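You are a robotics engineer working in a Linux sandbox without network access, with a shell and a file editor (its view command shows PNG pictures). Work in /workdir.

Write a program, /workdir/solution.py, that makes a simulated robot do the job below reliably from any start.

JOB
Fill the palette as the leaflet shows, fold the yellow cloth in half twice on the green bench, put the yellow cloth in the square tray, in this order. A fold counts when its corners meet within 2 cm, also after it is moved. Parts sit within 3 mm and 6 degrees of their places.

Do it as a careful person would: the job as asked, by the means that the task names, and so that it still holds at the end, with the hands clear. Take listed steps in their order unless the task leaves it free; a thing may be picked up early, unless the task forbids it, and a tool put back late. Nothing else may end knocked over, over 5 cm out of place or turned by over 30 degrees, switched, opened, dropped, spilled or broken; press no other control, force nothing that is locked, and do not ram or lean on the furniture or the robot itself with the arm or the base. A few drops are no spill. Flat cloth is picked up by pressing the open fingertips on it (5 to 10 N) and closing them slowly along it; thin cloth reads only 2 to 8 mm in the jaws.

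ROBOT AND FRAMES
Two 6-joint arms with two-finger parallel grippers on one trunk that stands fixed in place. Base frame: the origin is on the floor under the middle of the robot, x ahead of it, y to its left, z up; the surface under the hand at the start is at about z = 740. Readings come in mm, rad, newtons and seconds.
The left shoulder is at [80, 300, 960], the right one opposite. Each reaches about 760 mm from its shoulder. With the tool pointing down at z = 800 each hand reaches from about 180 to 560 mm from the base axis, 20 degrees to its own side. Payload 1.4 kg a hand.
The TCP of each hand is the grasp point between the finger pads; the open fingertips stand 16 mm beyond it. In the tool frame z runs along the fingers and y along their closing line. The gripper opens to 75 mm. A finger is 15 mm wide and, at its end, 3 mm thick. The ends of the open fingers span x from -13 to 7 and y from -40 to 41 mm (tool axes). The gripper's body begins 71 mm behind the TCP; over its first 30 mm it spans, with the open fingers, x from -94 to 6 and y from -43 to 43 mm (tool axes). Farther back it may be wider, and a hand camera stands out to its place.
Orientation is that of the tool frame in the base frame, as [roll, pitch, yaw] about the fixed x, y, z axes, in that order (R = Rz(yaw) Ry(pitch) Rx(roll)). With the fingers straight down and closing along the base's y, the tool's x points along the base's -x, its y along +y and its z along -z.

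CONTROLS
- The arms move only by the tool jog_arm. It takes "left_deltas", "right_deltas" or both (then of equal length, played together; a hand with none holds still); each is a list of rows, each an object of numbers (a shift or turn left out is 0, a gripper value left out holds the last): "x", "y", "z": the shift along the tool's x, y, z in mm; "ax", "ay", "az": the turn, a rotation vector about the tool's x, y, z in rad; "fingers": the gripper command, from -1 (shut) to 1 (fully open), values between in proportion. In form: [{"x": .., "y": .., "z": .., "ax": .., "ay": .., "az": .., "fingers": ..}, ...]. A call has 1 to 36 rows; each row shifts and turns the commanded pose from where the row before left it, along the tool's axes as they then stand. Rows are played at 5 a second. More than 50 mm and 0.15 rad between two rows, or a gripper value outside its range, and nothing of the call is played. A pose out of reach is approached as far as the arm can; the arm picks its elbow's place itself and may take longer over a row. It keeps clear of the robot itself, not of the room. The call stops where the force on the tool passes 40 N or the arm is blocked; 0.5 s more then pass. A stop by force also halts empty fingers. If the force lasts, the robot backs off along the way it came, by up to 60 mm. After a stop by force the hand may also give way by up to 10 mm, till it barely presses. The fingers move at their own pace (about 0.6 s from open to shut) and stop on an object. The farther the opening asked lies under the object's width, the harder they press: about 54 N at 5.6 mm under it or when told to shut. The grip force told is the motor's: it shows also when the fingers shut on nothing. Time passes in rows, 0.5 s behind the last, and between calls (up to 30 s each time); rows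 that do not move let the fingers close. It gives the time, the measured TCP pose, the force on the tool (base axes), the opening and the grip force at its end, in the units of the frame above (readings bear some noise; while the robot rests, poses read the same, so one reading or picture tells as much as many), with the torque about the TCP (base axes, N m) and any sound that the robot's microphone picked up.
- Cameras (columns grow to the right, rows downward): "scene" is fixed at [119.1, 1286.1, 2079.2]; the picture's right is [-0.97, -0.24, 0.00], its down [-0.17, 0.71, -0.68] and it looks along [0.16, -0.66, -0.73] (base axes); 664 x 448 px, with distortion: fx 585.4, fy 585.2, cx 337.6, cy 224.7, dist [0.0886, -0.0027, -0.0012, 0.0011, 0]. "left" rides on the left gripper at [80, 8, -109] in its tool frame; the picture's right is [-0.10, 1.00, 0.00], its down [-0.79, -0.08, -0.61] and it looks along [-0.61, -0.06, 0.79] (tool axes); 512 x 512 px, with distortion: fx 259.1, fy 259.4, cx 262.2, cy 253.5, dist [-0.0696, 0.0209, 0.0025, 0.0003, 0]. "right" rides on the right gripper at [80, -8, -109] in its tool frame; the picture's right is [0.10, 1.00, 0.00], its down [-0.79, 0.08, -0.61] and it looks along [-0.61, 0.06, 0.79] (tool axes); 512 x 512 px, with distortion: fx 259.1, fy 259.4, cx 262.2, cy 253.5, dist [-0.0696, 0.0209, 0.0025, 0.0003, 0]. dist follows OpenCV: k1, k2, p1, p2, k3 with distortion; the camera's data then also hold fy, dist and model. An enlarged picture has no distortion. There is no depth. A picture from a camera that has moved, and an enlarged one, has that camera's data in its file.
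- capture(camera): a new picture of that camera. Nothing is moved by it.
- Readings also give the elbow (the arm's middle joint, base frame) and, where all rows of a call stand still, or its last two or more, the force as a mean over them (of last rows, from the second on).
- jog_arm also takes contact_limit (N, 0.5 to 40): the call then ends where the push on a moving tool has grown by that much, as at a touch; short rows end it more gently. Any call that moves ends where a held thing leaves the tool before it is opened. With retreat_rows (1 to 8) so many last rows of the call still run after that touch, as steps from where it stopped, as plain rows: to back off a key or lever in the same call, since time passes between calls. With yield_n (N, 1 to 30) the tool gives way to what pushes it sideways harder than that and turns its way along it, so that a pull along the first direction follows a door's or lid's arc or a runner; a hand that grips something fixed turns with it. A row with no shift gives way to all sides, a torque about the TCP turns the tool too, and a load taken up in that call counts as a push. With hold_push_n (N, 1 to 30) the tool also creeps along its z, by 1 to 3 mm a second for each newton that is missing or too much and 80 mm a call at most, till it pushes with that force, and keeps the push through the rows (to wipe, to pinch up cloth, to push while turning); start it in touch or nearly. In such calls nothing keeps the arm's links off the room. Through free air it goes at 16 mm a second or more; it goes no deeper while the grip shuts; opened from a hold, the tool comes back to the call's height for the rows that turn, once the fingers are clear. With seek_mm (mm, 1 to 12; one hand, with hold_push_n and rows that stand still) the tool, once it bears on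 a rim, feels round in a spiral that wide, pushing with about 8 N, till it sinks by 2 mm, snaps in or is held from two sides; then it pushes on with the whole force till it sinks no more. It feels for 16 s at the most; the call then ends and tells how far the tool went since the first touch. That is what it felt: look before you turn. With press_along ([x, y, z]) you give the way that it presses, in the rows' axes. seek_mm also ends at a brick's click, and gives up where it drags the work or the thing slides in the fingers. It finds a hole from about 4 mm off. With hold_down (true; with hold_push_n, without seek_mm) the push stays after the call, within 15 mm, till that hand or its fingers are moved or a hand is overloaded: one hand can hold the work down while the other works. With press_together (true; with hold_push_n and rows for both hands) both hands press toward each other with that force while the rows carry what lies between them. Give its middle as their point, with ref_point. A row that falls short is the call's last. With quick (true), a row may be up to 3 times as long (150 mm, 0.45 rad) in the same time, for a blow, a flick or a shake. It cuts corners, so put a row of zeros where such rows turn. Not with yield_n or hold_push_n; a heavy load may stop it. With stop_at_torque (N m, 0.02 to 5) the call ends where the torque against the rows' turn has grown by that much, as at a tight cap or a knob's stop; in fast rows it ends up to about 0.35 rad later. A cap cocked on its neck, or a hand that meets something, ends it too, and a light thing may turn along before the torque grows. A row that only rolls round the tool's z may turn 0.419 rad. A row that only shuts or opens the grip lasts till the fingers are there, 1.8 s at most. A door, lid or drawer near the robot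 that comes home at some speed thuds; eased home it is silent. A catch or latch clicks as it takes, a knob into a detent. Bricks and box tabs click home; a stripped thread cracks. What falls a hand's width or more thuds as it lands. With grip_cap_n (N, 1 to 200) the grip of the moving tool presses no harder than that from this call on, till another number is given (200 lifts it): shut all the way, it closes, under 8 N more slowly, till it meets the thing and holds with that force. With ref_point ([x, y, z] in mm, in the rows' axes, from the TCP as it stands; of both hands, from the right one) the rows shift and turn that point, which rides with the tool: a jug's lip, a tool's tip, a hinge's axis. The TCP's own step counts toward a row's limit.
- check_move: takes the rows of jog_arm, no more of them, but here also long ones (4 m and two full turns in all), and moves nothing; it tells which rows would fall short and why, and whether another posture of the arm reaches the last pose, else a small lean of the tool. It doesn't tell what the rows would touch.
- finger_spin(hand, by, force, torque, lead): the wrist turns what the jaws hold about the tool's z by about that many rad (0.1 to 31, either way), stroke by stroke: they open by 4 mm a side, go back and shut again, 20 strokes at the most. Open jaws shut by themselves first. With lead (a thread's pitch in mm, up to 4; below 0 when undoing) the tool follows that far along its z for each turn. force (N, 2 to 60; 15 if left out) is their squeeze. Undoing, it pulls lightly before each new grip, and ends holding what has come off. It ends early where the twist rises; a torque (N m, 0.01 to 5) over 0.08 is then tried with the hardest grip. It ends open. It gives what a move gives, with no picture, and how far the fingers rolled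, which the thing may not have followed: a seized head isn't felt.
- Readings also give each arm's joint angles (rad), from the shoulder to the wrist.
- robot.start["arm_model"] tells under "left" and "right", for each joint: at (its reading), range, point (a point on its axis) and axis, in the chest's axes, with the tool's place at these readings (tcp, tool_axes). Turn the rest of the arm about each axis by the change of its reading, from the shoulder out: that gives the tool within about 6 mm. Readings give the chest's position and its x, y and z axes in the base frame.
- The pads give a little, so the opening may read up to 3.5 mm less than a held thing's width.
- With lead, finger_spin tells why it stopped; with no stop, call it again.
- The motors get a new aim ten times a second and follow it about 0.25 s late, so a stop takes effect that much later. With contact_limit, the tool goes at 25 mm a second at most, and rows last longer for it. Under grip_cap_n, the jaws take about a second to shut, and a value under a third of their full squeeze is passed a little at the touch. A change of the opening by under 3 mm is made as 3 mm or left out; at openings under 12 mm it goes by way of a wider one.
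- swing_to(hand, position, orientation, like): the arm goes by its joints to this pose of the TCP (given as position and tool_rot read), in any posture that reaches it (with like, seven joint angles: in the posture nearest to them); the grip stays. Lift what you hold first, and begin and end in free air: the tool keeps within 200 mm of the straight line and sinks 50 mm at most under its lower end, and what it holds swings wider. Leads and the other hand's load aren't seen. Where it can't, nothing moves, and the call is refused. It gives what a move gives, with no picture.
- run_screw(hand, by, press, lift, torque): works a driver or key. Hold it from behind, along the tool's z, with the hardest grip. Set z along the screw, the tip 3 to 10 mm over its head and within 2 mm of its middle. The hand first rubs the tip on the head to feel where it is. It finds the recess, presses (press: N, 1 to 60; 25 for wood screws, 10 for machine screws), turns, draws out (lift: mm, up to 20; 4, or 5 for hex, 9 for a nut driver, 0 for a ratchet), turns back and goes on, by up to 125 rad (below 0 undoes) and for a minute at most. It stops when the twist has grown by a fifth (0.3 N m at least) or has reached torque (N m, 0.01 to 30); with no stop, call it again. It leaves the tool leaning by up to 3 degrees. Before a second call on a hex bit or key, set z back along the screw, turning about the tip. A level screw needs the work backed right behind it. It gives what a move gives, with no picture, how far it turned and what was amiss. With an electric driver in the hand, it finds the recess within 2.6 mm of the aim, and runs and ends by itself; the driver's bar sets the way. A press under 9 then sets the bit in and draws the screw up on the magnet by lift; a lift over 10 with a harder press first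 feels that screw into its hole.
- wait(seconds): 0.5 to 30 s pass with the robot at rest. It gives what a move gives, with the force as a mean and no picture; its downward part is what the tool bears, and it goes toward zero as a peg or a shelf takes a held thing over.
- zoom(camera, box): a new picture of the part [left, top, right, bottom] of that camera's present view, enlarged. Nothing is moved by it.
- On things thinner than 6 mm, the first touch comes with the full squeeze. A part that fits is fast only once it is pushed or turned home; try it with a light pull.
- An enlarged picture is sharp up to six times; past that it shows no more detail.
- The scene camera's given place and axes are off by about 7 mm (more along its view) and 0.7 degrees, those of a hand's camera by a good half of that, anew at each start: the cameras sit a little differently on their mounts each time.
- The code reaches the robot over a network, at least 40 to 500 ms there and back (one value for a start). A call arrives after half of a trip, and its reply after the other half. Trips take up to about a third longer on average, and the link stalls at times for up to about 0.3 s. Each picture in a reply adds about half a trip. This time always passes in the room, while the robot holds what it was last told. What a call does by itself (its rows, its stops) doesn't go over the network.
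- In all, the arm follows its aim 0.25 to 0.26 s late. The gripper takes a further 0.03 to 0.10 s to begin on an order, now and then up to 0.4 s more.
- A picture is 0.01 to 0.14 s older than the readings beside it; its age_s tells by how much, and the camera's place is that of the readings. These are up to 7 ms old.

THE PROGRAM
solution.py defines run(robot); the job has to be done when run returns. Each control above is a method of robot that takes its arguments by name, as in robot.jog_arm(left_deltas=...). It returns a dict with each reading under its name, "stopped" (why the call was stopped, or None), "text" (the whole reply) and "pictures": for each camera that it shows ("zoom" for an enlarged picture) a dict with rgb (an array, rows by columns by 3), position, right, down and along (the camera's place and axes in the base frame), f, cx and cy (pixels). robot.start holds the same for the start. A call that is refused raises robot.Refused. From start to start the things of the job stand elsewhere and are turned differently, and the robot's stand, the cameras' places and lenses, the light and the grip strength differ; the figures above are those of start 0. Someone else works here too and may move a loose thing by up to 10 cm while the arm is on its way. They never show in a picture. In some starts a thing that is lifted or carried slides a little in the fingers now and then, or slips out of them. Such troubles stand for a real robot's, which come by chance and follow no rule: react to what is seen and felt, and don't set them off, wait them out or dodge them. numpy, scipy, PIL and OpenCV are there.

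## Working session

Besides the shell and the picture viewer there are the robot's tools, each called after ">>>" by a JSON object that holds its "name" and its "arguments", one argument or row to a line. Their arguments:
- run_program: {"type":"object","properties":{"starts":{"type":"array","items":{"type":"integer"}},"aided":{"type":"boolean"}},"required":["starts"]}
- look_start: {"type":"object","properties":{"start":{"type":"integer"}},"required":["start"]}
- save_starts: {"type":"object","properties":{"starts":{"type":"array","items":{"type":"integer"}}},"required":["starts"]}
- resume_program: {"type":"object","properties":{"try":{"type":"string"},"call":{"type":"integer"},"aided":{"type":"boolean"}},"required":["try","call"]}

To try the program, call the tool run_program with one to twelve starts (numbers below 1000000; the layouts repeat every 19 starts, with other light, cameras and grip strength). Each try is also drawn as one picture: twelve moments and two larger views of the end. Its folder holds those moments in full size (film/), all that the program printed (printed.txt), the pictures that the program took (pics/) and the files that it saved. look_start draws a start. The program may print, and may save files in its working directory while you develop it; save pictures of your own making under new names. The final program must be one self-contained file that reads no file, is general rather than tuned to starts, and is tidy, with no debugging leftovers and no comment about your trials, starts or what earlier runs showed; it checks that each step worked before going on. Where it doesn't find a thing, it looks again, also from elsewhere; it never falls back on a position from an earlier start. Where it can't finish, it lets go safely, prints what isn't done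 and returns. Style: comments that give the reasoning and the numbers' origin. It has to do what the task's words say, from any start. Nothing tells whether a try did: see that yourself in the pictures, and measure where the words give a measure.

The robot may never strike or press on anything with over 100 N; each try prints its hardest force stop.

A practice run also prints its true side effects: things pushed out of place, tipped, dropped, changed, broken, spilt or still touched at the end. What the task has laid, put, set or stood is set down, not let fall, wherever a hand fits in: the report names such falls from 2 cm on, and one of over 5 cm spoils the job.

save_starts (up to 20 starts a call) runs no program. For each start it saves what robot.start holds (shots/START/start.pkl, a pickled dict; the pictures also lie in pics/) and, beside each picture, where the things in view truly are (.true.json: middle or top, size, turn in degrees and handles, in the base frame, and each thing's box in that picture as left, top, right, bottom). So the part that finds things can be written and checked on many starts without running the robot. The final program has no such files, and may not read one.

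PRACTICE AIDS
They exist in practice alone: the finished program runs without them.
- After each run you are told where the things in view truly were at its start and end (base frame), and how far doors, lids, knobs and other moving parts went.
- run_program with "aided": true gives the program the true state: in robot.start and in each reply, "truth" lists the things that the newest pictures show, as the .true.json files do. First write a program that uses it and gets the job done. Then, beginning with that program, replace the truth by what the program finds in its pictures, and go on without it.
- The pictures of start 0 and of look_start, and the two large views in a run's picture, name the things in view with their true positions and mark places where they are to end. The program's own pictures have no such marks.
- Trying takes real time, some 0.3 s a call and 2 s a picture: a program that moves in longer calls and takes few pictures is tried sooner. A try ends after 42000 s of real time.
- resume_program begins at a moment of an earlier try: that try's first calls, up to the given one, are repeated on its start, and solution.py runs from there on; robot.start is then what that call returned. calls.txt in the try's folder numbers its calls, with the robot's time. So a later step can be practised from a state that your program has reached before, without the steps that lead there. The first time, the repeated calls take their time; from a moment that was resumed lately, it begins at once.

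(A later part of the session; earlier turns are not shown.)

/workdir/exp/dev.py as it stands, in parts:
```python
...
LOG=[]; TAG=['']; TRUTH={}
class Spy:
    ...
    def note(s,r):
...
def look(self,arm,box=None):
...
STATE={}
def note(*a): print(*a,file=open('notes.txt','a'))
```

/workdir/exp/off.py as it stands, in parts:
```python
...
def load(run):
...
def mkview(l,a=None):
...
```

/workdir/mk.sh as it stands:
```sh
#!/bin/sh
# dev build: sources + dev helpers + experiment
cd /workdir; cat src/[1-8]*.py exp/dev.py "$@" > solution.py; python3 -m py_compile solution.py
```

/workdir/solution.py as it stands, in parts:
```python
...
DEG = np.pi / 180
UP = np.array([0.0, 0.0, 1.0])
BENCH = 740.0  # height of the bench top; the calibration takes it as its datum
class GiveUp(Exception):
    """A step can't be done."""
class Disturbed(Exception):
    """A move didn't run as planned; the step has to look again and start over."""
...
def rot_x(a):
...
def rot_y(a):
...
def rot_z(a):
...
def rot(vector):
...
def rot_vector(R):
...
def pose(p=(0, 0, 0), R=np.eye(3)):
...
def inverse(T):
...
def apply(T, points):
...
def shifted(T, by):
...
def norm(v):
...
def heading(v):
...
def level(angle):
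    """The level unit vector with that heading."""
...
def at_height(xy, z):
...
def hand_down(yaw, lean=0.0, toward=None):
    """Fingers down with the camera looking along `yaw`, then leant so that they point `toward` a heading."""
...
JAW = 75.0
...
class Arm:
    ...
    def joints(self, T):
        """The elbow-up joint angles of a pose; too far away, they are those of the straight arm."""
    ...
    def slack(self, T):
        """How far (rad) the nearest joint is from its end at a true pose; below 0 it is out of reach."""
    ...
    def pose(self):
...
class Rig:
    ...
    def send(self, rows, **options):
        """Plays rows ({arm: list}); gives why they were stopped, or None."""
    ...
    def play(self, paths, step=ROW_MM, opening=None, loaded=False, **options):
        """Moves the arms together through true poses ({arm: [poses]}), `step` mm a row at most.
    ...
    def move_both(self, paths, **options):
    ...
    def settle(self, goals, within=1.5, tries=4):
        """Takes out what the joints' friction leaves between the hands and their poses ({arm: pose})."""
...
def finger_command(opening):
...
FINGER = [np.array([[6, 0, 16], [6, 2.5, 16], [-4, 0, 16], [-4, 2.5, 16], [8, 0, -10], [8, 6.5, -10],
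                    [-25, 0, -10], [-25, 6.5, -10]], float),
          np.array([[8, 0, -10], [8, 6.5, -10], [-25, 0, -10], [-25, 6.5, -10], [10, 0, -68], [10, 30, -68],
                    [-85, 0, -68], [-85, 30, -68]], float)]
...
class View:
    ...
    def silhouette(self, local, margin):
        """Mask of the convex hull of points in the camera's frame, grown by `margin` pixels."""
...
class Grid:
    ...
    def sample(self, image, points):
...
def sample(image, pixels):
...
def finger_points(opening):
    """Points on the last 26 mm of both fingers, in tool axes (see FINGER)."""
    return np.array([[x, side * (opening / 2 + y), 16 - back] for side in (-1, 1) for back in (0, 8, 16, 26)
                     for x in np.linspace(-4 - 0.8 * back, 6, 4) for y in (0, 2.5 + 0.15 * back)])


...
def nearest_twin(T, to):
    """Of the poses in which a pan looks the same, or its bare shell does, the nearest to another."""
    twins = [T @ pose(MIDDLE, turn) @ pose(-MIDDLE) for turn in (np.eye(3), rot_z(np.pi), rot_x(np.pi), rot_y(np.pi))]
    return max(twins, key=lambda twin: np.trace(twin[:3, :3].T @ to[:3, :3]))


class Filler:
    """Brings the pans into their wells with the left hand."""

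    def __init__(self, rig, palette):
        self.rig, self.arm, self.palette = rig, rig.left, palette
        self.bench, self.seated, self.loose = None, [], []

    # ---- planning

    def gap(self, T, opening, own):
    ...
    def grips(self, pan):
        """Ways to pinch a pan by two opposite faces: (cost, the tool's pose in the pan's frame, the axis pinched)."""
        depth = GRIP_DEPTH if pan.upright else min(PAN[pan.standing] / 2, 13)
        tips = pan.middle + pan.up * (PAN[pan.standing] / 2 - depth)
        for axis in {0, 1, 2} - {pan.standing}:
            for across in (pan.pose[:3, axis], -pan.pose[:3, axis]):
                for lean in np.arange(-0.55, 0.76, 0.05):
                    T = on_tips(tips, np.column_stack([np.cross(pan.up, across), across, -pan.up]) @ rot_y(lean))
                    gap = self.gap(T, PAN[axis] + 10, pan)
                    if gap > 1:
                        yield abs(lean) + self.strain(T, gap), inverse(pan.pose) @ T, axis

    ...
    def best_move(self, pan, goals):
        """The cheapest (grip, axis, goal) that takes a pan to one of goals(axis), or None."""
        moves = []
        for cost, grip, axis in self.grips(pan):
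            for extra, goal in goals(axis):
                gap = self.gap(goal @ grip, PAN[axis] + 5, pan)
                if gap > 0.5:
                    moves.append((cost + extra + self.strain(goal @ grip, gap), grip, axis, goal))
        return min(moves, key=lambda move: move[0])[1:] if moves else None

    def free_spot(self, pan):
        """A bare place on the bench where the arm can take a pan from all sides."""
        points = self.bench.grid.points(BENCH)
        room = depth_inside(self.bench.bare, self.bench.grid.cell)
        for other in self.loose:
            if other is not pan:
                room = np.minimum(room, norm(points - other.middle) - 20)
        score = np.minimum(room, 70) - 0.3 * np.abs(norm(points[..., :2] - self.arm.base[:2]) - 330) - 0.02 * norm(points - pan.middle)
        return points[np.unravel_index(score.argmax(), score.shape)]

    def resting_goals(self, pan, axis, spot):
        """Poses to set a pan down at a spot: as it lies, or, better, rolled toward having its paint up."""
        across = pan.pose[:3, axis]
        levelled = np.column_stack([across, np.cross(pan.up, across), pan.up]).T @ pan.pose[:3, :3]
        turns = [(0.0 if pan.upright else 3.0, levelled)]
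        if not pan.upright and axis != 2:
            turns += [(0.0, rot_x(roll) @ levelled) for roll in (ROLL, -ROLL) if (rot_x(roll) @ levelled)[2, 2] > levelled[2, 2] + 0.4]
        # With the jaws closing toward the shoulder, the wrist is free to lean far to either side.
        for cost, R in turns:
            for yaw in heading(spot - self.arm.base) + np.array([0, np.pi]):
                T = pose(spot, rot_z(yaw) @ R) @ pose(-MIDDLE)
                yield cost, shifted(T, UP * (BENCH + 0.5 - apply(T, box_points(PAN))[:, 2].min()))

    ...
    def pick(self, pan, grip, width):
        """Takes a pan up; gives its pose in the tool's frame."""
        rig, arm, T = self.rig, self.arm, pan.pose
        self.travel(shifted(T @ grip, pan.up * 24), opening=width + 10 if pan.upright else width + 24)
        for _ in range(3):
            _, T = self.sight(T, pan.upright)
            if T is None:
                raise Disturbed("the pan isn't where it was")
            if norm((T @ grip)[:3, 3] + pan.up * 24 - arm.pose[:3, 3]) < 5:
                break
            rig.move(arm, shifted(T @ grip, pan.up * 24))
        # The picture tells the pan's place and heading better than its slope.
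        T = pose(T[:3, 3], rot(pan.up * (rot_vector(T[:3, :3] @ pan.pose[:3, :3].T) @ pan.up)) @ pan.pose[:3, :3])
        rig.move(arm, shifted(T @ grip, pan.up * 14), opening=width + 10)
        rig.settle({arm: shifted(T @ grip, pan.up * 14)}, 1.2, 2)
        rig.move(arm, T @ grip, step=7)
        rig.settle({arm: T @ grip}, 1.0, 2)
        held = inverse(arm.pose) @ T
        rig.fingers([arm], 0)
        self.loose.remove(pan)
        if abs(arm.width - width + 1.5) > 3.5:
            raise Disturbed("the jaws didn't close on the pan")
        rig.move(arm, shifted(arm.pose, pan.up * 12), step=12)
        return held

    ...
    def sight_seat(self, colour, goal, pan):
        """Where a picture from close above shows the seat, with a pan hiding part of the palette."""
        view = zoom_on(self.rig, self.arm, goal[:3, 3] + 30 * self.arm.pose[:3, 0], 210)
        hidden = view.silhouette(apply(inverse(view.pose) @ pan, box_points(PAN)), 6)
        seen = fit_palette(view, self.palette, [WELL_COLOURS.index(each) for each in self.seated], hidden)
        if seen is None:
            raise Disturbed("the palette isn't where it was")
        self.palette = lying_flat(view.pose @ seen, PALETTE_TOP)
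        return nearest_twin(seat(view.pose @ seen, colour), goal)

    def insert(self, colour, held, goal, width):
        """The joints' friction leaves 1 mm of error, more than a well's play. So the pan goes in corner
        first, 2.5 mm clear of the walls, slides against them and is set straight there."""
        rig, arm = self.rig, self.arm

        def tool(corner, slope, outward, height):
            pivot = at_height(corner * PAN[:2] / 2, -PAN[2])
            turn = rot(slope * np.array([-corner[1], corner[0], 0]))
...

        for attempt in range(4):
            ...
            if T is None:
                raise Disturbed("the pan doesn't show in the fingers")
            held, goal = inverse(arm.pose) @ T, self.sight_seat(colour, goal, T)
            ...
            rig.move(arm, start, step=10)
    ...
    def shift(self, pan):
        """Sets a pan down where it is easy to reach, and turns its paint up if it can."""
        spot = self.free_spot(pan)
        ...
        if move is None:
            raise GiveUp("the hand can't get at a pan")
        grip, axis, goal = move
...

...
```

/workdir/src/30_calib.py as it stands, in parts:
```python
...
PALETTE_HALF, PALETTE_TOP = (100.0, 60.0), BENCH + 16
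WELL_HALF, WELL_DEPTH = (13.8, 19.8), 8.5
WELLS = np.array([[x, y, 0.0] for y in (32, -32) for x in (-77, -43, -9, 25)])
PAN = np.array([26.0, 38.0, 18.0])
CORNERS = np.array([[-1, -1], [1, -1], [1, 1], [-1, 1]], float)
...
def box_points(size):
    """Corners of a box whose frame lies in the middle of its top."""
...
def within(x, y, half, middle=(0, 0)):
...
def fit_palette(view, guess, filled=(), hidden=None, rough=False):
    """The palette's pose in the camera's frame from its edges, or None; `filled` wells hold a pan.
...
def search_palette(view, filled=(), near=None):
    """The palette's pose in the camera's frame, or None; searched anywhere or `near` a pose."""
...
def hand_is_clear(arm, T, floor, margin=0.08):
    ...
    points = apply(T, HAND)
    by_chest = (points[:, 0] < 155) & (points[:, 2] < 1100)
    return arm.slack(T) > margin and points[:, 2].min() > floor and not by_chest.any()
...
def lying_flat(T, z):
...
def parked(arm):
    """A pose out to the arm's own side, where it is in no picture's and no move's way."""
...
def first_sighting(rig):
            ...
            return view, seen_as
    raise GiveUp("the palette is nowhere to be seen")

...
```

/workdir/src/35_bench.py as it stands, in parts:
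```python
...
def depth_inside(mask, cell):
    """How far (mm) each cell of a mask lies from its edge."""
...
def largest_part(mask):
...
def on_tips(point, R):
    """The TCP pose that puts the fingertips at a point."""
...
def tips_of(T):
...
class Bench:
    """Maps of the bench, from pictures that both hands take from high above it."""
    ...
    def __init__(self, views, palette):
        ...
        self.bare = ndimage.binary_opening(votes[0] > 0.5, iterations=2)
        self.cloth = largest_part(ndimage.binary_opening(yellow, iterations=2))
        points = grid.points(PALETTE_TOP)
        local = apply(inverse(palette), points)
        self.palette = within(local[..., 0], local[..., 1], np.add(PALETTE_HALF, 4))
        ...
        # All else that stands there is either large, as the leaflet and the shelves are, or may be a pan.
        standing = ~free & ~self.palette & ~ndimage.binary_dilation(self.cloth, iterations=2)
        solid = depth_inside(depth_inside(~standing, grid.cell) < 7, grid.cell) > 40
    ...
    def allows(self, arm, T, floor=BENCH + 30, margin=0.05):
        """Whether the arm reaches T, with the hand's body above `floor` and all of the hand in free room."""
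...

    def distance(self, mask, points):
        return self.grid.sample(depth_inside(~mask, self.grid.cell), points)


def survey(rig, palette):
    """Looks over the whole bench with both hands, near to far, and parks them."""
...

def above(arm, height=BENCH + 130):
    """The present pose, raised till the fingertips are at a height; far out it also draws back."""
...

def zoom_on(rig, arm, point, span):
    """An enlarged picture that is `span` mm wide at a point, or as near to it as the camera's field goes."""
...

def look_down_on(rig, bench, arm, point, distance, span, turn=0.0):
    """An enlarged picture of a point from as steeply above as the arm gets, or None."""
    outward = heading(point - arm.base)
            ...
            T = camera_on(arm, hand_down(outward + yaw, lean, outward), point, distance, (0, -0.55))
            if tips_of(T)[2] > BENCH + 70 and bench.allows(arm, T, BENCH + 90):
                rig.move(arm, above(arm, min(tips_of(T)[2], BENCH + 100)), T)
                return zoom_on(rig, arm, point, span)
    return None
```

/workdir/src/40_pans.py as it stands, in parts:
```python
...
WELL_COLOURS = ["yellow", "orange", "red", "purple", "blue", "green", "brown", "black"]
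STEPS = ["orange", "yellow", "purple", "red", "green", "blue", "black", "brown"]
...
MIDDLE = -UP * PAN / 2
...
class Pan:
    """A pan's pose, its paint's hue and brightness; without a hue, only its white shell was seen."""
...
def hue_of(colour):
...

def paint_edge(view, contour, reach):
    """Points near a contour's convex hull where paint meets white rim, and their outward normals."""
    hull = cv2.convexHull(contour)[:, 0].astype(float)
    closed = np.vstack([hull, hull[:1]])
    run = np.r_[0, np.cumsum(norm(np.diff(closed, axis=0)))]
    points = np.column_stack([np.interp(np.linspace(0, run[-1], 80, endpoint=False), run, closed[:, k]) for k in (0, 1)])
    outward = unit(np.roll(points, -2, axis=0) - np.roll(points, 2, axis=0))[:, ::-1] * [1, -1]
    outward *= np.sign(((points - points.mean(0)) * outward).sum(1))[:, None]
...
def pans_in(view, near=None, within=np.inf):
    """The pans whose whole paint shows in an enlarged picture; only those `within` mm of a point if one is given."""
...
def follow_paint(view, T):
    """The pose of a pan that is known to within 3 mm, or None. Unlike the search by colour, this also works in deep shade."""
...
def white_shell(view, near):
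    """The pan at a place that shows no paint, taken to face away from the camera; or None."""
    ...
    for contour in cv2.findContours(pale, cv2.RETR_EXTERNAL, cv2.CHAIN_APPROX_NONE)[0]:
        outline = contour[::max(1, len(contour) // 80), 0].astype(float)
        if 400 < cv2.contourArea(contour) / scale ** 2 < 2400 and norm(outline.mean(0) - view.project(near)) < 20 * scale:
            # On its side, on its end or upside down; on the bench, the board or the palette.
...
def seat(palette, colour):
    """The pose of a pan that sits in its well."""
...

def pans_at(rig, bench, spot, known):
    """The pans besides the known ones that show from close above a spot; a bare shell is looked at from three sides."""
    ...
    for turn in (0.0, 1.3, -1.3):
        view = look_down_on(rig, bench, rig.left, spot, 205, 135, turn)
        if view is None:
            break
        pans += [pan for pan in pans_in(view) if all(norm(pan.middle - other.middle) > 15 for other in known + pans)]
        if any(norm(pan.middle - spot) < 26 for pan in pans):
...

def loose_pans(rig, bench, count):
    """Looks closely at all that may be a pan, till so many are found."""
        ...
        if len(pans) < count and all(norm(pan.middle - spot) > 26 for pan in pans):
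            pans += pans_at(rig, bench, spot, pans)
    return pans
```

View /workdir/v/a.png

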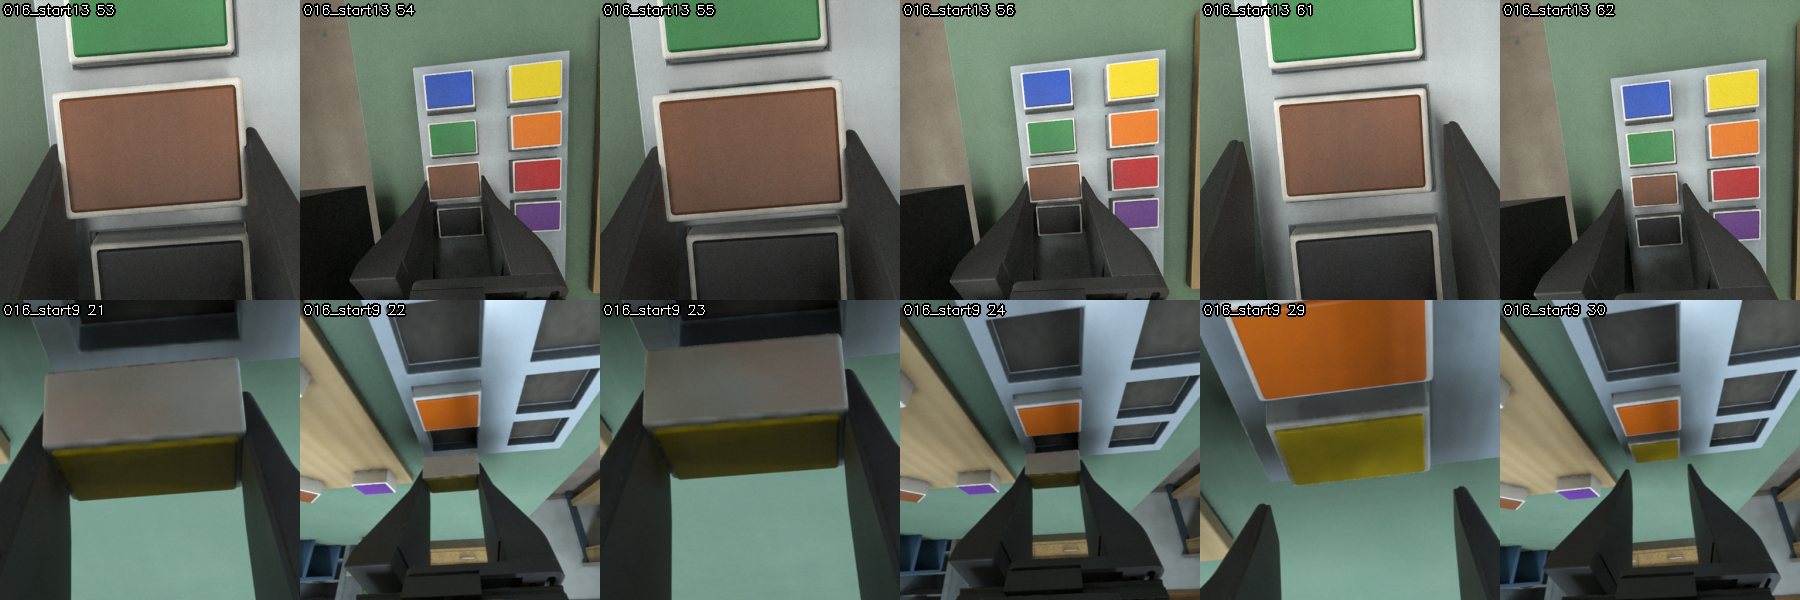

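```bash
cd /workdir; python3 - <<'E'
p='/workdir/src/30_calib.py'; s=open(p).read()
s=s.replace("WELL_HALF, WELL_DEPTH = (13.8, 19.8), 8.5","WELL_HALF, WELL_DEPTH = (13.8, 19.8), 8.0")
s=s.replace("by_chest = (points[:, 0] < 155) & (points[:, 2] < 1100)","by_chest = (points[:, 0] < 140) & (points[:, 2] < 1100)  # the plate reaches to x = 130")
open(p,'w').write(s)

p='/workdir/src/35_bench.py'; s=open(p).read()
a=s.index('def above('); b=s.index('def zoom_on')
s=s[:a]+'''def above(arm, height=BENCH + 130, T=None):
    """A pose, or the present one, raised till the fingertips are at a height; far out it also draws back."""
    low = arm.goal if T is None else T
    T = shifted(low, UP * max(0, height - tips_of(low)[2]))
    while arm.slack(T) < 0.02 and norm(T[:2, 3] - arm.base[:2]) > 300:
        T = shifted(T, -5 * level(heading(T[:3, 3] - arm.base)))
    return T if arm.slack(T) >= 0 else low


'''+s[b:]
s=s.replace('''def look_down_on(rig, bench, arm, point, distance, span, turn=0.0):
    """An enlarged picture of a point from as steeply above as the arm gets, or None."""''','''def hover(rig, bench, arm, point, distance, turn=0.0):
    """Brings a hand's camera to look at a point from as steeply above as it gets; tells whether it could."""''')
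s=s.replace("if tips_of(T)[2] > BENCH + 70 and bench.allows(arm, T, BENCH + 90):","if tips_of(T)[2] > BENCH + 70 and bench.allows(arm, T, BENCH + 90, 0.08):")
s=s.replace('''                rig.move(arm, above(arm, min(tips_of(T)[2], BENCH + 100)), T)
                return zoom_on(rig, arm, point, span)
    return None''','''                rig.move(arm, above(arm, min(tips_of(T)[2], BENCH + 100)), T)
                return True
    return False''')
s=s.replace('''    def distance(self, mask, points):
        return self.grid.sample(depth_inside(~mask, self.grid.cell), points)

''','')
s=s.replace("        self.cloth = largest_part(ndimage.binary_opening(yellow, iterations=2))\n","        self.cloth = largest_part(ndimage.binary_opening(yellow, iterations=2))\n        self.to_cloth = depth_inside(~self.cloth, grid.cell)\n")
s=s.replace("~ndimage.binary_dilation(self.cloth, iterations=2)","(self.to_cloth > 6)")
s+='''

def leaning(arm, tips, yaw, margin=0.08):
    """The fingertips at a point, the hand turned to `yaw` and leant outward no more than the reach needs."""
    for lean in np.arange(0, 1.5, 0.05):
        T = on_tips(tips, hand_down(yaw, lean, heading(tips - arm.base)))
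        if arm.slack(T) > margin:
            return T
    raise Disturbed("a point is out of reach")


def yaw_of(T):
    return heading(np.cross(T[:3, 1], UP))


def stance(bench, arm, tips, across, margin=0.06):
    """The easiest pose with the fingertips on a point and the jaws closing along a heading, and its cost."""
    best = (None, np.inf)
    for yaw in (across - np.pi / 2, across + np.pi / 2):
        for lean in np.arange(-0.5, 0.71, 0.05):
            T = on_tips(tips, hand_down(yaw, lean))
            cost = abs(lean) + 0.2 * abs(arm.joints(T)[5])
            if cost < best[1] and bench.allows(arm, T, BENCH + 25, margin) and arm.slack(shifted(T, UP * 30)) > 0.01:
                best = (T, cost)
    return best


def pinch(rig, grips, opening, force=7.0):
    """Presses open fingertips on cloth ({arm: pose}) and shuts them slowly along it."""
    rig.move_both({arm: [above(arm, BENCH + 90), above(arm, BENCH + 90, T), shifted(T, UP * 30)] for arm, T in grips.items()}, opening=opening)
    rig.move_both({arm: [shifted(T, UP * 10)] for arm, T in grips.items()}, step=25)
    rig.settle({arm: shifted(T, UP * 10) for arm, T in grips.items()}, 2, 3)
    for arm, T in grips.items():
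        rig.play({arm: [shifted(T, -UP * 2)]}, step=6)
        openings = np.r_[np.full(4, opening), np.linspace(opening, 0, 9), 0]
        rig.send({arm: [{"fingers": finger_command(w)} for w in openings]}, hold_push_n=force,
                 press_along=[float(v) for v in T[:3, :3].T @ -UP])
        arm.opening, arm.aim = 0, arm.read


def draw_cloth_aside(rig, bench, height):
    """Takes the cloth where it is widest, and draws it to a bare place away from the pans."""
    grid, points = bench.grid, bench.grid.points(BENCH)
    middle = points[np.unravel_index(depth_inside(bench.cloth, grid.cell).argmax(), grid.shape)]
    taken = depth_inside(bench.bare | (bench.to_cloth < 12), grid.cell) < 12
    # A hidden pan most likely lies under the cloth's side that is toward the palette.
    cost = 2.0 * taken + (bench.to_cloth < 35) * np.clip(0.3 + (points[..., 1] - middle[1]) / 100, 0, 1.5)
    moves = []
    for by in (length * level(angle) for length in (70, 100, 130) for angle in np.arange(0, 2 * np.pi, 0.25)):
        for arm in rig.arms:
            if norm((middle + by - arm.base)[:2]) < 540 and (middle + by)[0] > 220:
                moves.append((grid.sample(cost, points[bench.cloth] + by).mean() + norm(middle - arm.base) / 5000, arm, by))
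    _, arm, by = min(moves, key=lambda move: move[0])
    T, _ = stance(bench, arm, middle, heading(cv2.PCACompute(points[bench.cloth], None)[1][0]) + np.pi / 2)
    if T is None:
        raise GiveUp("the hand can't get at the cloth")
    note('aside', arm.name, middle, by)
    rig.move(rig.other(arm), above(rig.other(arm)), parked(rig.other(arm)))
    pinch(rig, {arm: T}, 55, 5.0)
    rig.play({arm: [leaning(arm, middle + share * by + UP * z, yaw_of(T)) for share, z in ((0, height), (1, height), (1, 12))]}, step=25)
    rig.fingers([arm], 55)
    rig.move(arm, above(arm), parked(arm))
'''
open(p,'w').write(s)

p='/workdir/src/40_pans.py'; s=open(p).read()
s=s.replace('''        view = look_down_on(rig, bench, rig.left, spot, 205, 135, turn)
        if view is None:
            break
''','''        if not hover(rig, bench, rig.left, spot, 205, first + turn):
            break
        view = zoom_on(rig, rig.left, spot, 135)
''').replace("def pans_at(rig, bench, spot, known):","def pans_at(rig, bench, spot, known, first=0.0):")
s=s.replace("def loose_pans(rig, bench, count):","def loose_pans(rig, bench, count, turn):").replace("pans_at(rig, bench, spot, pans)","pans_at(rig, bench, spot, pans, turn)")
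s=s.replace("outline = contour[::max(1, len(contour) // 80), 0].astype(float)\n        if 400 < cv2.contourArea(contour) / scale ** 2","outline = hull_points(contour)\n        if 400 < cv2.contourArea(cv2.convexHull(contour)) / scale ** 2")
s=s.replace('''def paint_edge(view, contour, reach):
    """Points near a contour's convex hull where paint meets white rim, and their outward normals."""
    hull = cv2.convexHull(contour)[:, 0].astype(float)
    closed = np.vstack([hull, hull[:1]])
    run = np.r_[0, np.cumsum(norm(np.diff(closed, axis=0)))]
    points = np.column_stack([np.interp(np.linspace(0, run[-1], 80, endpoint=False), run, closed[:, k]) for k in (0, 1)])
''','''def hull_points(contour):
    """Evenly spaced points on a contour's convex hull."""
    hull = cv2.convexHull(contour)[:, 0].astype(float)
    closed = np.vstack([hull, hull[:1]])
    run = np.r_[0, np.cumsum(norm(np.diff(closed, axis=0)))]
    return np.column_stack([np.interp(np.linspace(0, run[-1], 80, endpoint=False), run, closed[:, k]) for k in (0, 1)])


def paint_edge(view, contour, reach):
    """Points near a contour's convex hull where paint meets white rim, and their outward normals."""
    points = hull_points(contour)
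''')
open(p,'w').write(s)
E
cat > src/45_fill.py <<'E'


# ------------------------------------------------------------------ filling the palette

GRIP_DEPTH = 8.0    # of the fingertips under a pan's top; a seated pan stands 10 mm proud
CARRY = BENCH + 58  # with the fingertips this high, a held pan just clears the others
SLOPE = 0.14        # of a pan as it enters its well: its low corner lies 3.6 mm or more under the others
ROLL = 1.1          # turned this far, a pan topples onto its next face (from 0.97 rad on)


def finger_points(opening):
    """Points on the last 26 mm of both fingers, in tool axes (see FINGER)."""
    return np.array([[x, side * (opening / 2 + y), 16 - back] for side in (-1, 1) for back in (0, 8, 16, 26)
                     for x in np.linspace(-4 - 0.8 * back, 6, 4) for y in (0, 2.5 + 0.15 * back)])


def nearest_twin(T, to):
    """Of the poses in which a pan looks the same, or its bare shell does, the nearest to another."""
    twins = [T @ pose(MIDDLE, turn) @ pose(-MIDDLE) for turn in (np.eye(3), rot_z(np.pi), rot_x(np.pi), rot_y(np.pi))]
    return max(twins, key=lambda twin: np.trace(twin[:3, :3].T @ to[:3, :3]))


def sits(T, seat_pose):
    """Whether a pan is in its place: the job allows 3 mm and 6 degrees."""
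    miss = inverse(seat_pose) @ nearest_twin(T, seat_pose)
    return T[2, 2] > 0 and norm(miss[:3, 3]) < 3 and norm(rot_vector(miss[:3, :3])) < 5 * DEG


class Filler:
    """Brings the pans into their wells with the left hand."""

    def __init__(self, rig, palette):
        self.rig, self.arm, self.palette = rig, rig.left, palette
        self.bench, self.seated, self.loose = None, [], []
        self.held = None    # the held pan's pose in the tool's frame
        self.origin = None  # where it was taken from

    # ---- planning

    def gap(self, T, opening, own):
        """How far the fingers are from the other pans and the cloth at a pose; 0 where the hand can't go."""
        fingers = apply(T, finger_points(opening))
        local = apply(inverse(self.palette), fingers)
        floor = np.where(within(local[:, 0], local[:, 1], PALETTE_HALF), PALETTE_TOP - 2.5, BENCH + 1.5)
        if np.any(fingers[:, 2] < floor) or not self.bench.allows(self.arm, T):
            return 0.0
        others = [pan for pan in self.loose if pan is not own] + [Pan(seat(self.palette, colour)) for colour in self.seated]
        to_cloth = self.bench.grid.sample(self.bench.to_cloth, fingers[fingers[:, 2] < BENCH + 25]).min(initial=20)
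        return min([to_cloth] + [pan.gap(fingers) for pan in others if norm(pan.middle - T[:3, 3]) < 90])

    def grips(self, pan, most_lean):
        """Ways to pinch a pan by two opposite faces: (cost, the tool's pose in the pan's frame, the axis pinched)."""
        for lean in np.arange(-0.55, 0.66, 0.05):
            # A leant fingertip reaches deeper with one of its corners, which lie 5 mm off its middle.
            depth = GRIP_DEPTH - 5 * abs(np.sin(lean)) if pan.upright else min(PAN[pan.standing] / 2, 13)
            tips = pan.middle + pan.up * (PAN[pan.standing] / 2 - depth)
            for axis in {0, 1, 2} - {pan.standing} if abs(lean) < most_lean else ():
                for across in (pan.pose[:3, axis], -pan.pose[:3, axis]):
                    T = on_tips(tips, np.column_stack([np.cross(pan.up, across), across, -pan.up]) @ rot_y(lean))
                    gap = self.gap(T, PAN[axis] + 10, pan)
                    if gap > 1 and self.arm.slack(shifted(T, pan.up * 30)) > 0.03:
                        yield abs(lean) + self.strain(T, gap), inverse(pan.pose) @ T, axis

    def strain(self, T, gap):
        return 0.1 * max(0, 6 - gap) + 2 * max(0, 0.2 - self.arm.slack(T))

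    def best_move(self, pan, goals, most_lean):
        """The cheapest (grip, axis, goal) that takes a pan to one of goals(axis), or None."""
        moves = []
        for cost, grip, axis in self.grips(pan, most_lean):
            for extra, goal in goals(axis):
                gap = min(self.gap(goal @ grip, PAN[axis] + more, pan) for more in (0, 5))
                if gap > 3 and self.arm.slack(shifted(goal @ grip, UP * 25)) > 0.03:
                    moves.append((cost + extra + self.strain(goal @ grip, gap), grip, axis, goal))
        return min(moves, key=lambda move: move[0])[1:] if moves else None

    def free_spot(self, pan):
        """A bare place on the bench where the arm can take a pan from all sides."""
        points = self.bench.grid.points(BENCH)
        room = depth_inside(self.bench.bare, self.bench.grid.cell)
        for other in self.loose:
            if other is not pan:
                room = np.minimum(room, norm(points - other.middle) - 20)
        score = np.minimum(room, 70) - 0.3 * np.abs(norm(points[..., :2] - self.arm.base[:2]) - 350) - 0.02 * norm(points - pan.middle)
        score[points[..., 0] < 270] = -np.inf
        return points[np.unravel_index(score.argmax(), score.shape)]

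    def resting_goals(self, pan, axis, spot):
        """Poses to set a pan down at a spot: as it lies, or, better, rolled toward having its paint up."""
        across = pan.pose[:3, axis]
        levelled = np.column_stack([across, np.cross(pan.up, across), pan.up]).T @ pan.pose[:3, :3]
        turns = [(0.0 if pan.upright else 3.0, levelled)]
        if not pan.upright and axis != 2:
            turns += [(0.0, rot_x(roll) @ levelled) for roll in (ROLL, -ROLL) if (rot_x(roll) @ levelled)[2, 2] > levelled[2, 2] + 0.4]
        # With the jaws closing toward the shoulder, the wrist is free to lean far to either side.
        for cost, R in turns:
            for yaw in heading(spot - self.arm.base) + np.array([0, np.pi]):
                T = pose(spot, rot_z(yaw) @ R) @ pose(-MIDDLE)
                yield cost, shifted(T, UP * (BENCH + 0.5 - apply(T, box_points(PAN))[:, 2].min()))

    # ---- looking

    def sight(self, expected, painted=True, span=75):
        """The pose of a pan that lies about as expected, or None."""
        view = zoom_on(self.rig, self.arm, expected[:3, 3], span)
        T = follow_paint(view, expected) if painted else None
        if T is None:
            pans = pans_in(view, expected[:3, 3], 14) or [white_shell(view, apply(expected, MIDDLE)) if expected[2, 2] < 0.75 else None]
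            T = pans[0].pose if pans[0] else None
        return None if T is None else nearest_twin(T, expected)

    def sight_seat(self, colour, pan):
        """Where a picture from close above shows a colour's seat, with a pan hiding part of the palette."""
        filled = [WELL_COLOURS.index(each) for each in self.seated]
        view = zoom_on(self.rig, self.arm, seat(self.palette, colour)[:3, 3] + 30 * self.arm.pose[:3, 0], 210)
        seen = fit_palette(view, self.palette, filled, view.silhouette(apply(inverse(view.pose) @ pan, box_points(PAN)), 6))
        if seen is None:
            raise Disturbed("the palette isn't where it was")
        self.palette = lying_flat(view.pose @ seen, PALETTE_TOP)
        return seat(view.pose @ seen, colour)

    def check_palette(self):
        """Finds the palette anew and notes which pans sit in it; gives those that lie on it otherwise."""
        rig, arm = self.rig, self.arm
        filled = [WELL_COLOURS.index(each) for each in self.seated]
        for distance, turn in ((260, 0.0), (340, 0.7), (400, -0.7)):
            hover(rig, self.bench, arm, self.palette[:3, 3], distance, turn)
            view = rig.look(arm)
            seen = search_palette(view, filled, self.palette)
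            if seen is not None:
                break
        else:
            raise Disturbed("the palette is nowhere to be seen")
        self.palette = lying_flat(view.pose @ seen, PALETTE_TOP)
        hover(rig, self.bench, arm, apply(self.palette, WELLS.mean(0)), 250, 0.0)
        view = rig.look(arm)
        seen = fit_palette(view, self.palette, filled)
        palette, pans = self.palette if seen is None else view.pose @ seen, []
        for x in (-60, 8, 70):
            pans += [pan for pan in pans_in(zoom_on(rig, arm, apply(palette, [x, 0, 0]), 150))
                     if all(norm(pan.middle - other.middle) > 15 for other in pans)]
        homes = {colour: pan for colour in STEPS for pan in pans if pan.hue == hue_of(colour) and sits(pan.pose, seat(palette, colour))}
        self.seated = [colour for colour in STEPS if colour in homes]
        return [pan for pan in pans if pan not in homes.values() and within(*apply(inverse(palette), pan.middle)[:2], PALETTE_HALF)]

    def take_stock(self, on_palette):
        """Finds all loose pans; where some are missing, it looks from other sides and under the cloth."""
        for turn, lift in ((0.0, 20), (0.9, 170), (-0.9, None)):
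            self.bench = survey(self.rig, self.palette)
            count = len(STEPS) - len(self.seated)
            self.loose = on_palette + loose_pans(self.rig, self.bench, count - len(on_palette), turn)
            note('stock', len(self.loose), self.rig.robot.time, self.rig.robot.calls, *['\n   ' + s for s in pan_errs(self.loose)])
            if len(self.loose) >= count or lift is None:
                return
            draw_cloth_aside(self.rig, self.bench, lift)

    # ---- moving

    def travel(self, T, **options):
        self.rig.move(self.arm, above(self.arm, CARRY), above(self.arm, CARRY, T), T, **options)

    def pick(self, pan, grip, width):
        rig, arm, T = self.rig, self.arm, pan.pose
        self.travel(shifted(T @ grip, pan.up * 24), opening=width + (10 if pan.upright else 24))
        for _ in range(3):
            T = self.sight(T, pan.hue is not None)
            if T is None:
                raise Disturbed("a pan isn't where it was")
            if norm((T @ grip)[:3, 3] + pan.up * 24 - arm.pose[:3, 3]) < 7:
                break
            rig.move(arm, shifted(T @ grip, pan.up * 24))
        # The picture tells the pan's place and heading better than its slope.
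        T = pose(T[:3, 3], rot(pan.up * (rot_vector(T[:3, :3] @ pan.pose[:3, :3].T) @ pan.up)) @ pan.pose[:3, :3])
        rig.move(arm, shifted(T @ grip, pan.up * 14), opening=width + 10)
        rig.settle({arm: shifted(T @ grip, pan.up * 14)}, 1.2, 2)
        rig.move(arm, T @ grip, step=7)
        rig.settle({arm: T @ grip}, 1.0, 2)
        held = inverse(arm.pose) @ T
        rig.fingers([arm], 0)
        if abs(arm.width - width + 1.5) > 3.5:  # the pads give by about 1.5 mm
            raise Disturbed("the jaws didn't close on a pan")
        self.held, self.origin = held, T
        self.loose.remove(pan)
        rig.move(arm, shifted(arm.pose, pan.up * 12), step=12)

    def set_down(self, goal):
        rig, arm = self.rig, self.arm
        self.travel(shifted(goal, UP * 8) @ inverse(self.held))
        rig.move(arm, goal @ inverse(self.held), step=4)
        self.let_go(14)

    def let_go(self, more):
        self.held = None
        self.rig.fingers([self.arm], min(JAW, self.arm.width + 1.5 + more))
        self.rig.move(self.arm, above(self.arm, tips_of(self.arm.pose)[2] + 26, self.arm.pose), step=13)

    def insert(self, colour, goal):
        """The joints' friction leaves 1 mm of error, more than a well's play. So the pan goes in corner
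        first, 2.5 mm clear of the walls, slides against them and is set straight there."""
        rig, arm = self.rig, self.arm

        def tool(corner, slope, outward, height):
            pivot = at_height(corner * PAN[:2] / 2, -PAN[2])
            turn = rot(slope * np.array([-corner[1], corner[0], 0]))
            return goal @ pose(pivot + at_height(corner * outward, height), turn) @ pose(-pivot) @ inverse(self.held)

        for attempt in range(4):
            self.travel(shifted(goal, UP * (WELL_DEPTH + 13)) @ inverse(self.held))
            T = self.sight(arm.pose @ self.held, span=60)
            if T is None:
                raise Disturbed("the pan doesn't show in the fingers")
            self.held, goal = inverse(arm.pose) @ T, nearest_twin(self.sight_seat(colour, T), goal)
            corners = sorted(CORNERS, key=lambda corner: -arm.slack(tool(corner, SLOPE, 0, 0)))
            corner = corners[attempt]
            start = tool(corner, SLOPE, -2.5, WELL_DEPTH + 3)
            rig.move(arm, start, step=10)
            rig.settle({arm: start}, 0.9, 2)
            stages = [(SLOPE, -2.5, WELL_DEPTH - 4), (SLOPE, 2, WELL_DEPTH - 4.5), (SLOPE / 2, 2, WELL_DEPTH - 5.5), (0, 1.5, 0), (0, 0, -2.5)]
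            rig.play({arm: [tool(corner, *stage) for stage in stages]}, step=2.5, loaded=True)
            # Fingertips that hold the pan low meet the palette first; the pan then drops the rest.
            short = (arm.pose @ self.held)[2, 3] - goal[2, 3]
            tips = apply(arm.pose, finger_points(arm.width))[:, 2].min() - (goal[2, 3] - PAN[2] + WELL_DEPTH)
            note('  down', corner, 'held', self.held[:3, 3], apply(inverse(goal), (arm.pose @ self.held)[:3, 3]), round(tips, 1), arm.force)
            if short < 4 or (tips < 1.5 and short < 6):
                break
        else:
            raise Disturbed("a pan doesn't go into its well")
        self.let_go(5)
        T = self.sight(goal)
        if T is None or not sits(T, self.sight_seat(colour, T)):
            raise Disturbed("a pan doesn't sit in its well")
        self.seated.append(colour)

    def recover(self):
        """Frees the hand: a pan that is still in it goes back to where it was."""
        if self.held is not None and self.arm.width > 12:
            try:
                self.set_down(self.origin)
            except Disturbed:
                pass
        self.let_go(10)

    # ---- the steps

    def shift(self, pan):
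        """Sets a pan down where it is easy to reach, and turns its paint up if it can."""
        spot = self.free_spot(pan)
        move = self.best_move(pan, lambda axis: self.resting_goals(pan, axis, spot), 0.7)
        if move is None:
            if self.bench.grid.sample(self.bench.to_cloth, pan.middle[None])[0] < 45:
                draw_cloth_aside(self.rig, self.bench, 20)
            raise Disturbed("the hand can't get at a pan")
        grip, axis, goal = move
        note('shift', pan.hue, pan.middle, 'to', spot, 'axis', axis, 'up', round(pan.pose[2, 2], 2), round(goal[2, 2], 2), 'lean', round(np.arccos(-(pan.pose @ grip)[2, 2] * .99999) / DEG), round(np.arccos(-(goal @ grip)[2, 2] * .99999) / DEG), 'call', self.rig.robot.calls)
        self.pick(pan, grip, PAN[axis])
        self.set_down(goal)
        self.loose += pans_at(self.rig, self.bench, spot + UP * 20, self.loose)

    def advance(self):
        """Puts the next pan into its well, or does what has to be done for that."""
        colour = next(colour for colour in STEPS if colour not in self.seated)
        pans = sorted((pan for pan in self.loose if pan.hue == hue_of(colour)), key=lambda pan: -pan.shade)
        # Orange is about 1.1 times as bright as the rim beside it, brown 0.65 times.
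        if colour == "orange" and len(pans) == 1 and pans[0].shade < 0.85 and "brown" not in self.seated:
            pans = []
        pans = pans or [pan for pan in self.loose if pan.hue is None]
        if not pans:
            raise Disturbed(f"the {colour} pan is missing")
        pan, goal = pans[0], seat(self.palette, colour)
        # Between the rows of wells the fingers have 26 mm, between neighbours in a row only 8.
        seats = lambda axis: [(0.3 * (axis == 0), goal @ pose(R=rot_z(turn))) for turn in (0, np.pi)]
        move = self.best_move(pan, seats, 0.37) if pan.upright else None
        if move is None:
            return self.shift(pan)
        grip, axis, goal = move
        TAG[0] = colour; note('place', colour, pan.middle, 'axis', axis, 'lean', round(np.arccos(-grip[2, 2] * .99999) / DEG), 't', self.rig.robot.time, 'call', self.rig.robot.calls)
        self.pick(pan, grip, PAN[axis])
        self.insert(colour, goal)

    def fill(self):
        trouble = None
        for attempt in range(8):
            try:
                if attempt:
                    self.recover()
                TAG[0] = 'stock'; self.take_stock(self.check_palette() if self.bench else [])
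                for _ in range(2 * len(STEPS)):
                    if len(self.seated) < len(STEPS):
                        self.advance()
                TAG[0] = 'check'; self.check_palette()
                if len(self.seated) == len(STEPS):
                    return
                note('TROUBLE check', self.seated)
            except Disturbed as error:
                trouble = error
                note('TROUBLE', error, self.rig.robot.calls, len(LOG))
        raise GiveUp(str(trouble))
E
cat >> exp/dev.py <<'E'
def pan_errs(pans):
    o=[]
    for p in pans:
        tn=min([k for k in TRUTH if 'paint' in k],key=lambda k:norm(p.middle-TRUTH[k]['centre'])); u=TRUTH[tn]
        o.append(f"{p.hue}/{tn.split()[0]} {p.middle-u['centre']} {np.arccos(p.pose[2,2])/DEG:.0f}/{u['tilt']} {p.shade:.2f}")
    return o
E
cat > exp/e10.py <<'E'
def main(rig,pal):
    F=Filler(rig,pal); STATE['pal']=pal
    F.fill(); print(len(F.seated),'seated at call',rig.robot.calls)
    TAG[0]='cloth'; b=survey(rig,F.palette); mid=b.grid.points(BENCH)[b.cloth].mean(0); STATE['pal2']=F.palette
    for arm in rig.arms:
        rig.move(rig.other(arm),parked(rig.other(arm)))
        for turn in (0,1.3*-arm.side):
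            if hover(rig,b,arm,mid,400,turn): zoom_on(rig,arm,mid,400)
E
./mk.sh exp/e10.py; python3 -m pyflakes solution.py 2>&1 | head
```

```text
python3.13: No module named pyflakes
```

```bash
cd /workdir; cat > exp/an15.py <<'E'
from off import *
import off,types
off.note=print; off.TAG=['']; off.LOG=[]
class Stop(Exception): pass
for r in ('016_start3','016_start9'):
    L,S=load(r); LV=[l for l in L if l['tag']=='stock']; V=[mkview(l) for l in LV]; b=Bench(V[:6],S['pal']); arm=V[0].arm
    pans=[]
    for v in V[6:]: pans+=[p for p in pans_in(v) if all(norm(p.middle-o.middle)>15 for o in pans)]
    if r.endswith('3'):
        c=np.array([525,528,753.]); pans+=[s for s in (white_shell(v,c) for v in V[6:]) if s][:1]
    def stop(*a,**k): raise Stop
    rig=types.SimpleNamespace(left=arm,right=V[1].arm,arms=(arm,V[1].arm),robot=types.SimpleNamespace(time=0,calls=0),move=stop,other=lambda a:arm)
    F=Filler(rig,S['pal']); F.bench=b; F.loose=pans
    F.pick=lambda pan,g,w:F.loose.remove(pan); F.insert=lambda c,g:F.seated.append(c)
    def sd(goal):
        p=Pan(goal); print('   set',p.middle,p.pose[2,2].round(2)); F.last=Pan(lying_flat(goal,758),F.hue or 'orange',.6) if goal[2,2]>.7 else Pan(goal,F.hue)
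    F.set_down=sd; off.pans_at=lambda *a:[F.last]
    sh=F.shift
    def shift(p): F.hue=p.hue; sh(p)
    F.shift=shift
    for k in range(12):
        if len(F.seated)<8: t0=time.time(); F.advance(); print('     ',round(time.time()-t0,2))
    try: draw_cloth_aside(rig,b,20)
    except Stop: pass
E
python3 exp/an15.py
```

```text
place orange [380.  204.9 748.9] axis 1 lean 0 t 0 call 0
      0.08
place yellow [502.8 415.9 758. ] axis 1 lean 0 t 0 call 0
      0.12
place purple [438.6 461.9 757.8] axis 1 lean 0 t 0 call 0
      0.1
place red [502.9 351.8 756.9] axis 1 lean 0 t 0 call 0
      0.08
place green [431.3 414.1 757.5] axis 1 lean 0 t 0 call 0
      0.09
shift blue [541.1 291.6 754.4] to [319. 534. 740.] axis 0 up 0.91 1.0 lean 15 26 call 0
   set [319.  534.  749.5] 1.0
      0.07
place blue [319. 534. 749.] axis 1 lean 0 t 0 call 0
      0.09
place black [414.  356.6 757.6] axis 1 lean 0 t 0 call 0
      0.11
shift None [525.1 530.3 753. ] to [319. 534. 740.] axis 1 up 0.0 0.0 lean 0 0 call 0
   set [319.  534.  753.5] 0.0
      0.14
shift None [319.  534.  753.5] to [319. 534. 740.] axis 1 up 0.0 0.89 lean 23 40 call 0
   set [319.  534.  754.4] 0.89
      0.24
place brown [316.3 537.  749. ] axis 1 lean 0 t 0 call 0
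      0.11
aside left [502. 132. 740.] [  3.8 -99.9   0. ]
place orange [434.9 200.4 749.5] axis 1 lean 0 t 0 call 0
      0.07
shift yellow [647.3 394.3 747.7] to [331. 522. 740.] axis 1 up 1.0 1.0 lean 29 29 call 0
   set [331.  522.  749.5] 1.0
      0.08
place yellow [331. 522. 749.] axis 1 lean 0 t 0 call 0
      0.11
place purple [481.8 478.8 757.6] axis 1 lean 0 t 0 call 0
      0.08
place red [542.8 385.6 756.7] axis 1 lean 0 t 0 call 0
      0.06
place green [502.7 203.5 748.5] axis 0 lean 6 t 0 call 0
      0.03
place blue [552.2 288.3 757. ] axis 1 lean 0 t 0 call 0
      0.1
place black [482.6 349.6 757. ] axis 1 lean 0 t 0 call 0
      0.13
place brown [571.1 485.1 757. ] axis 1 lean 0 t 0 call 0
      0.05
aside left [472. 111. 740.] [ 28.4 -95.9   0. ]
```

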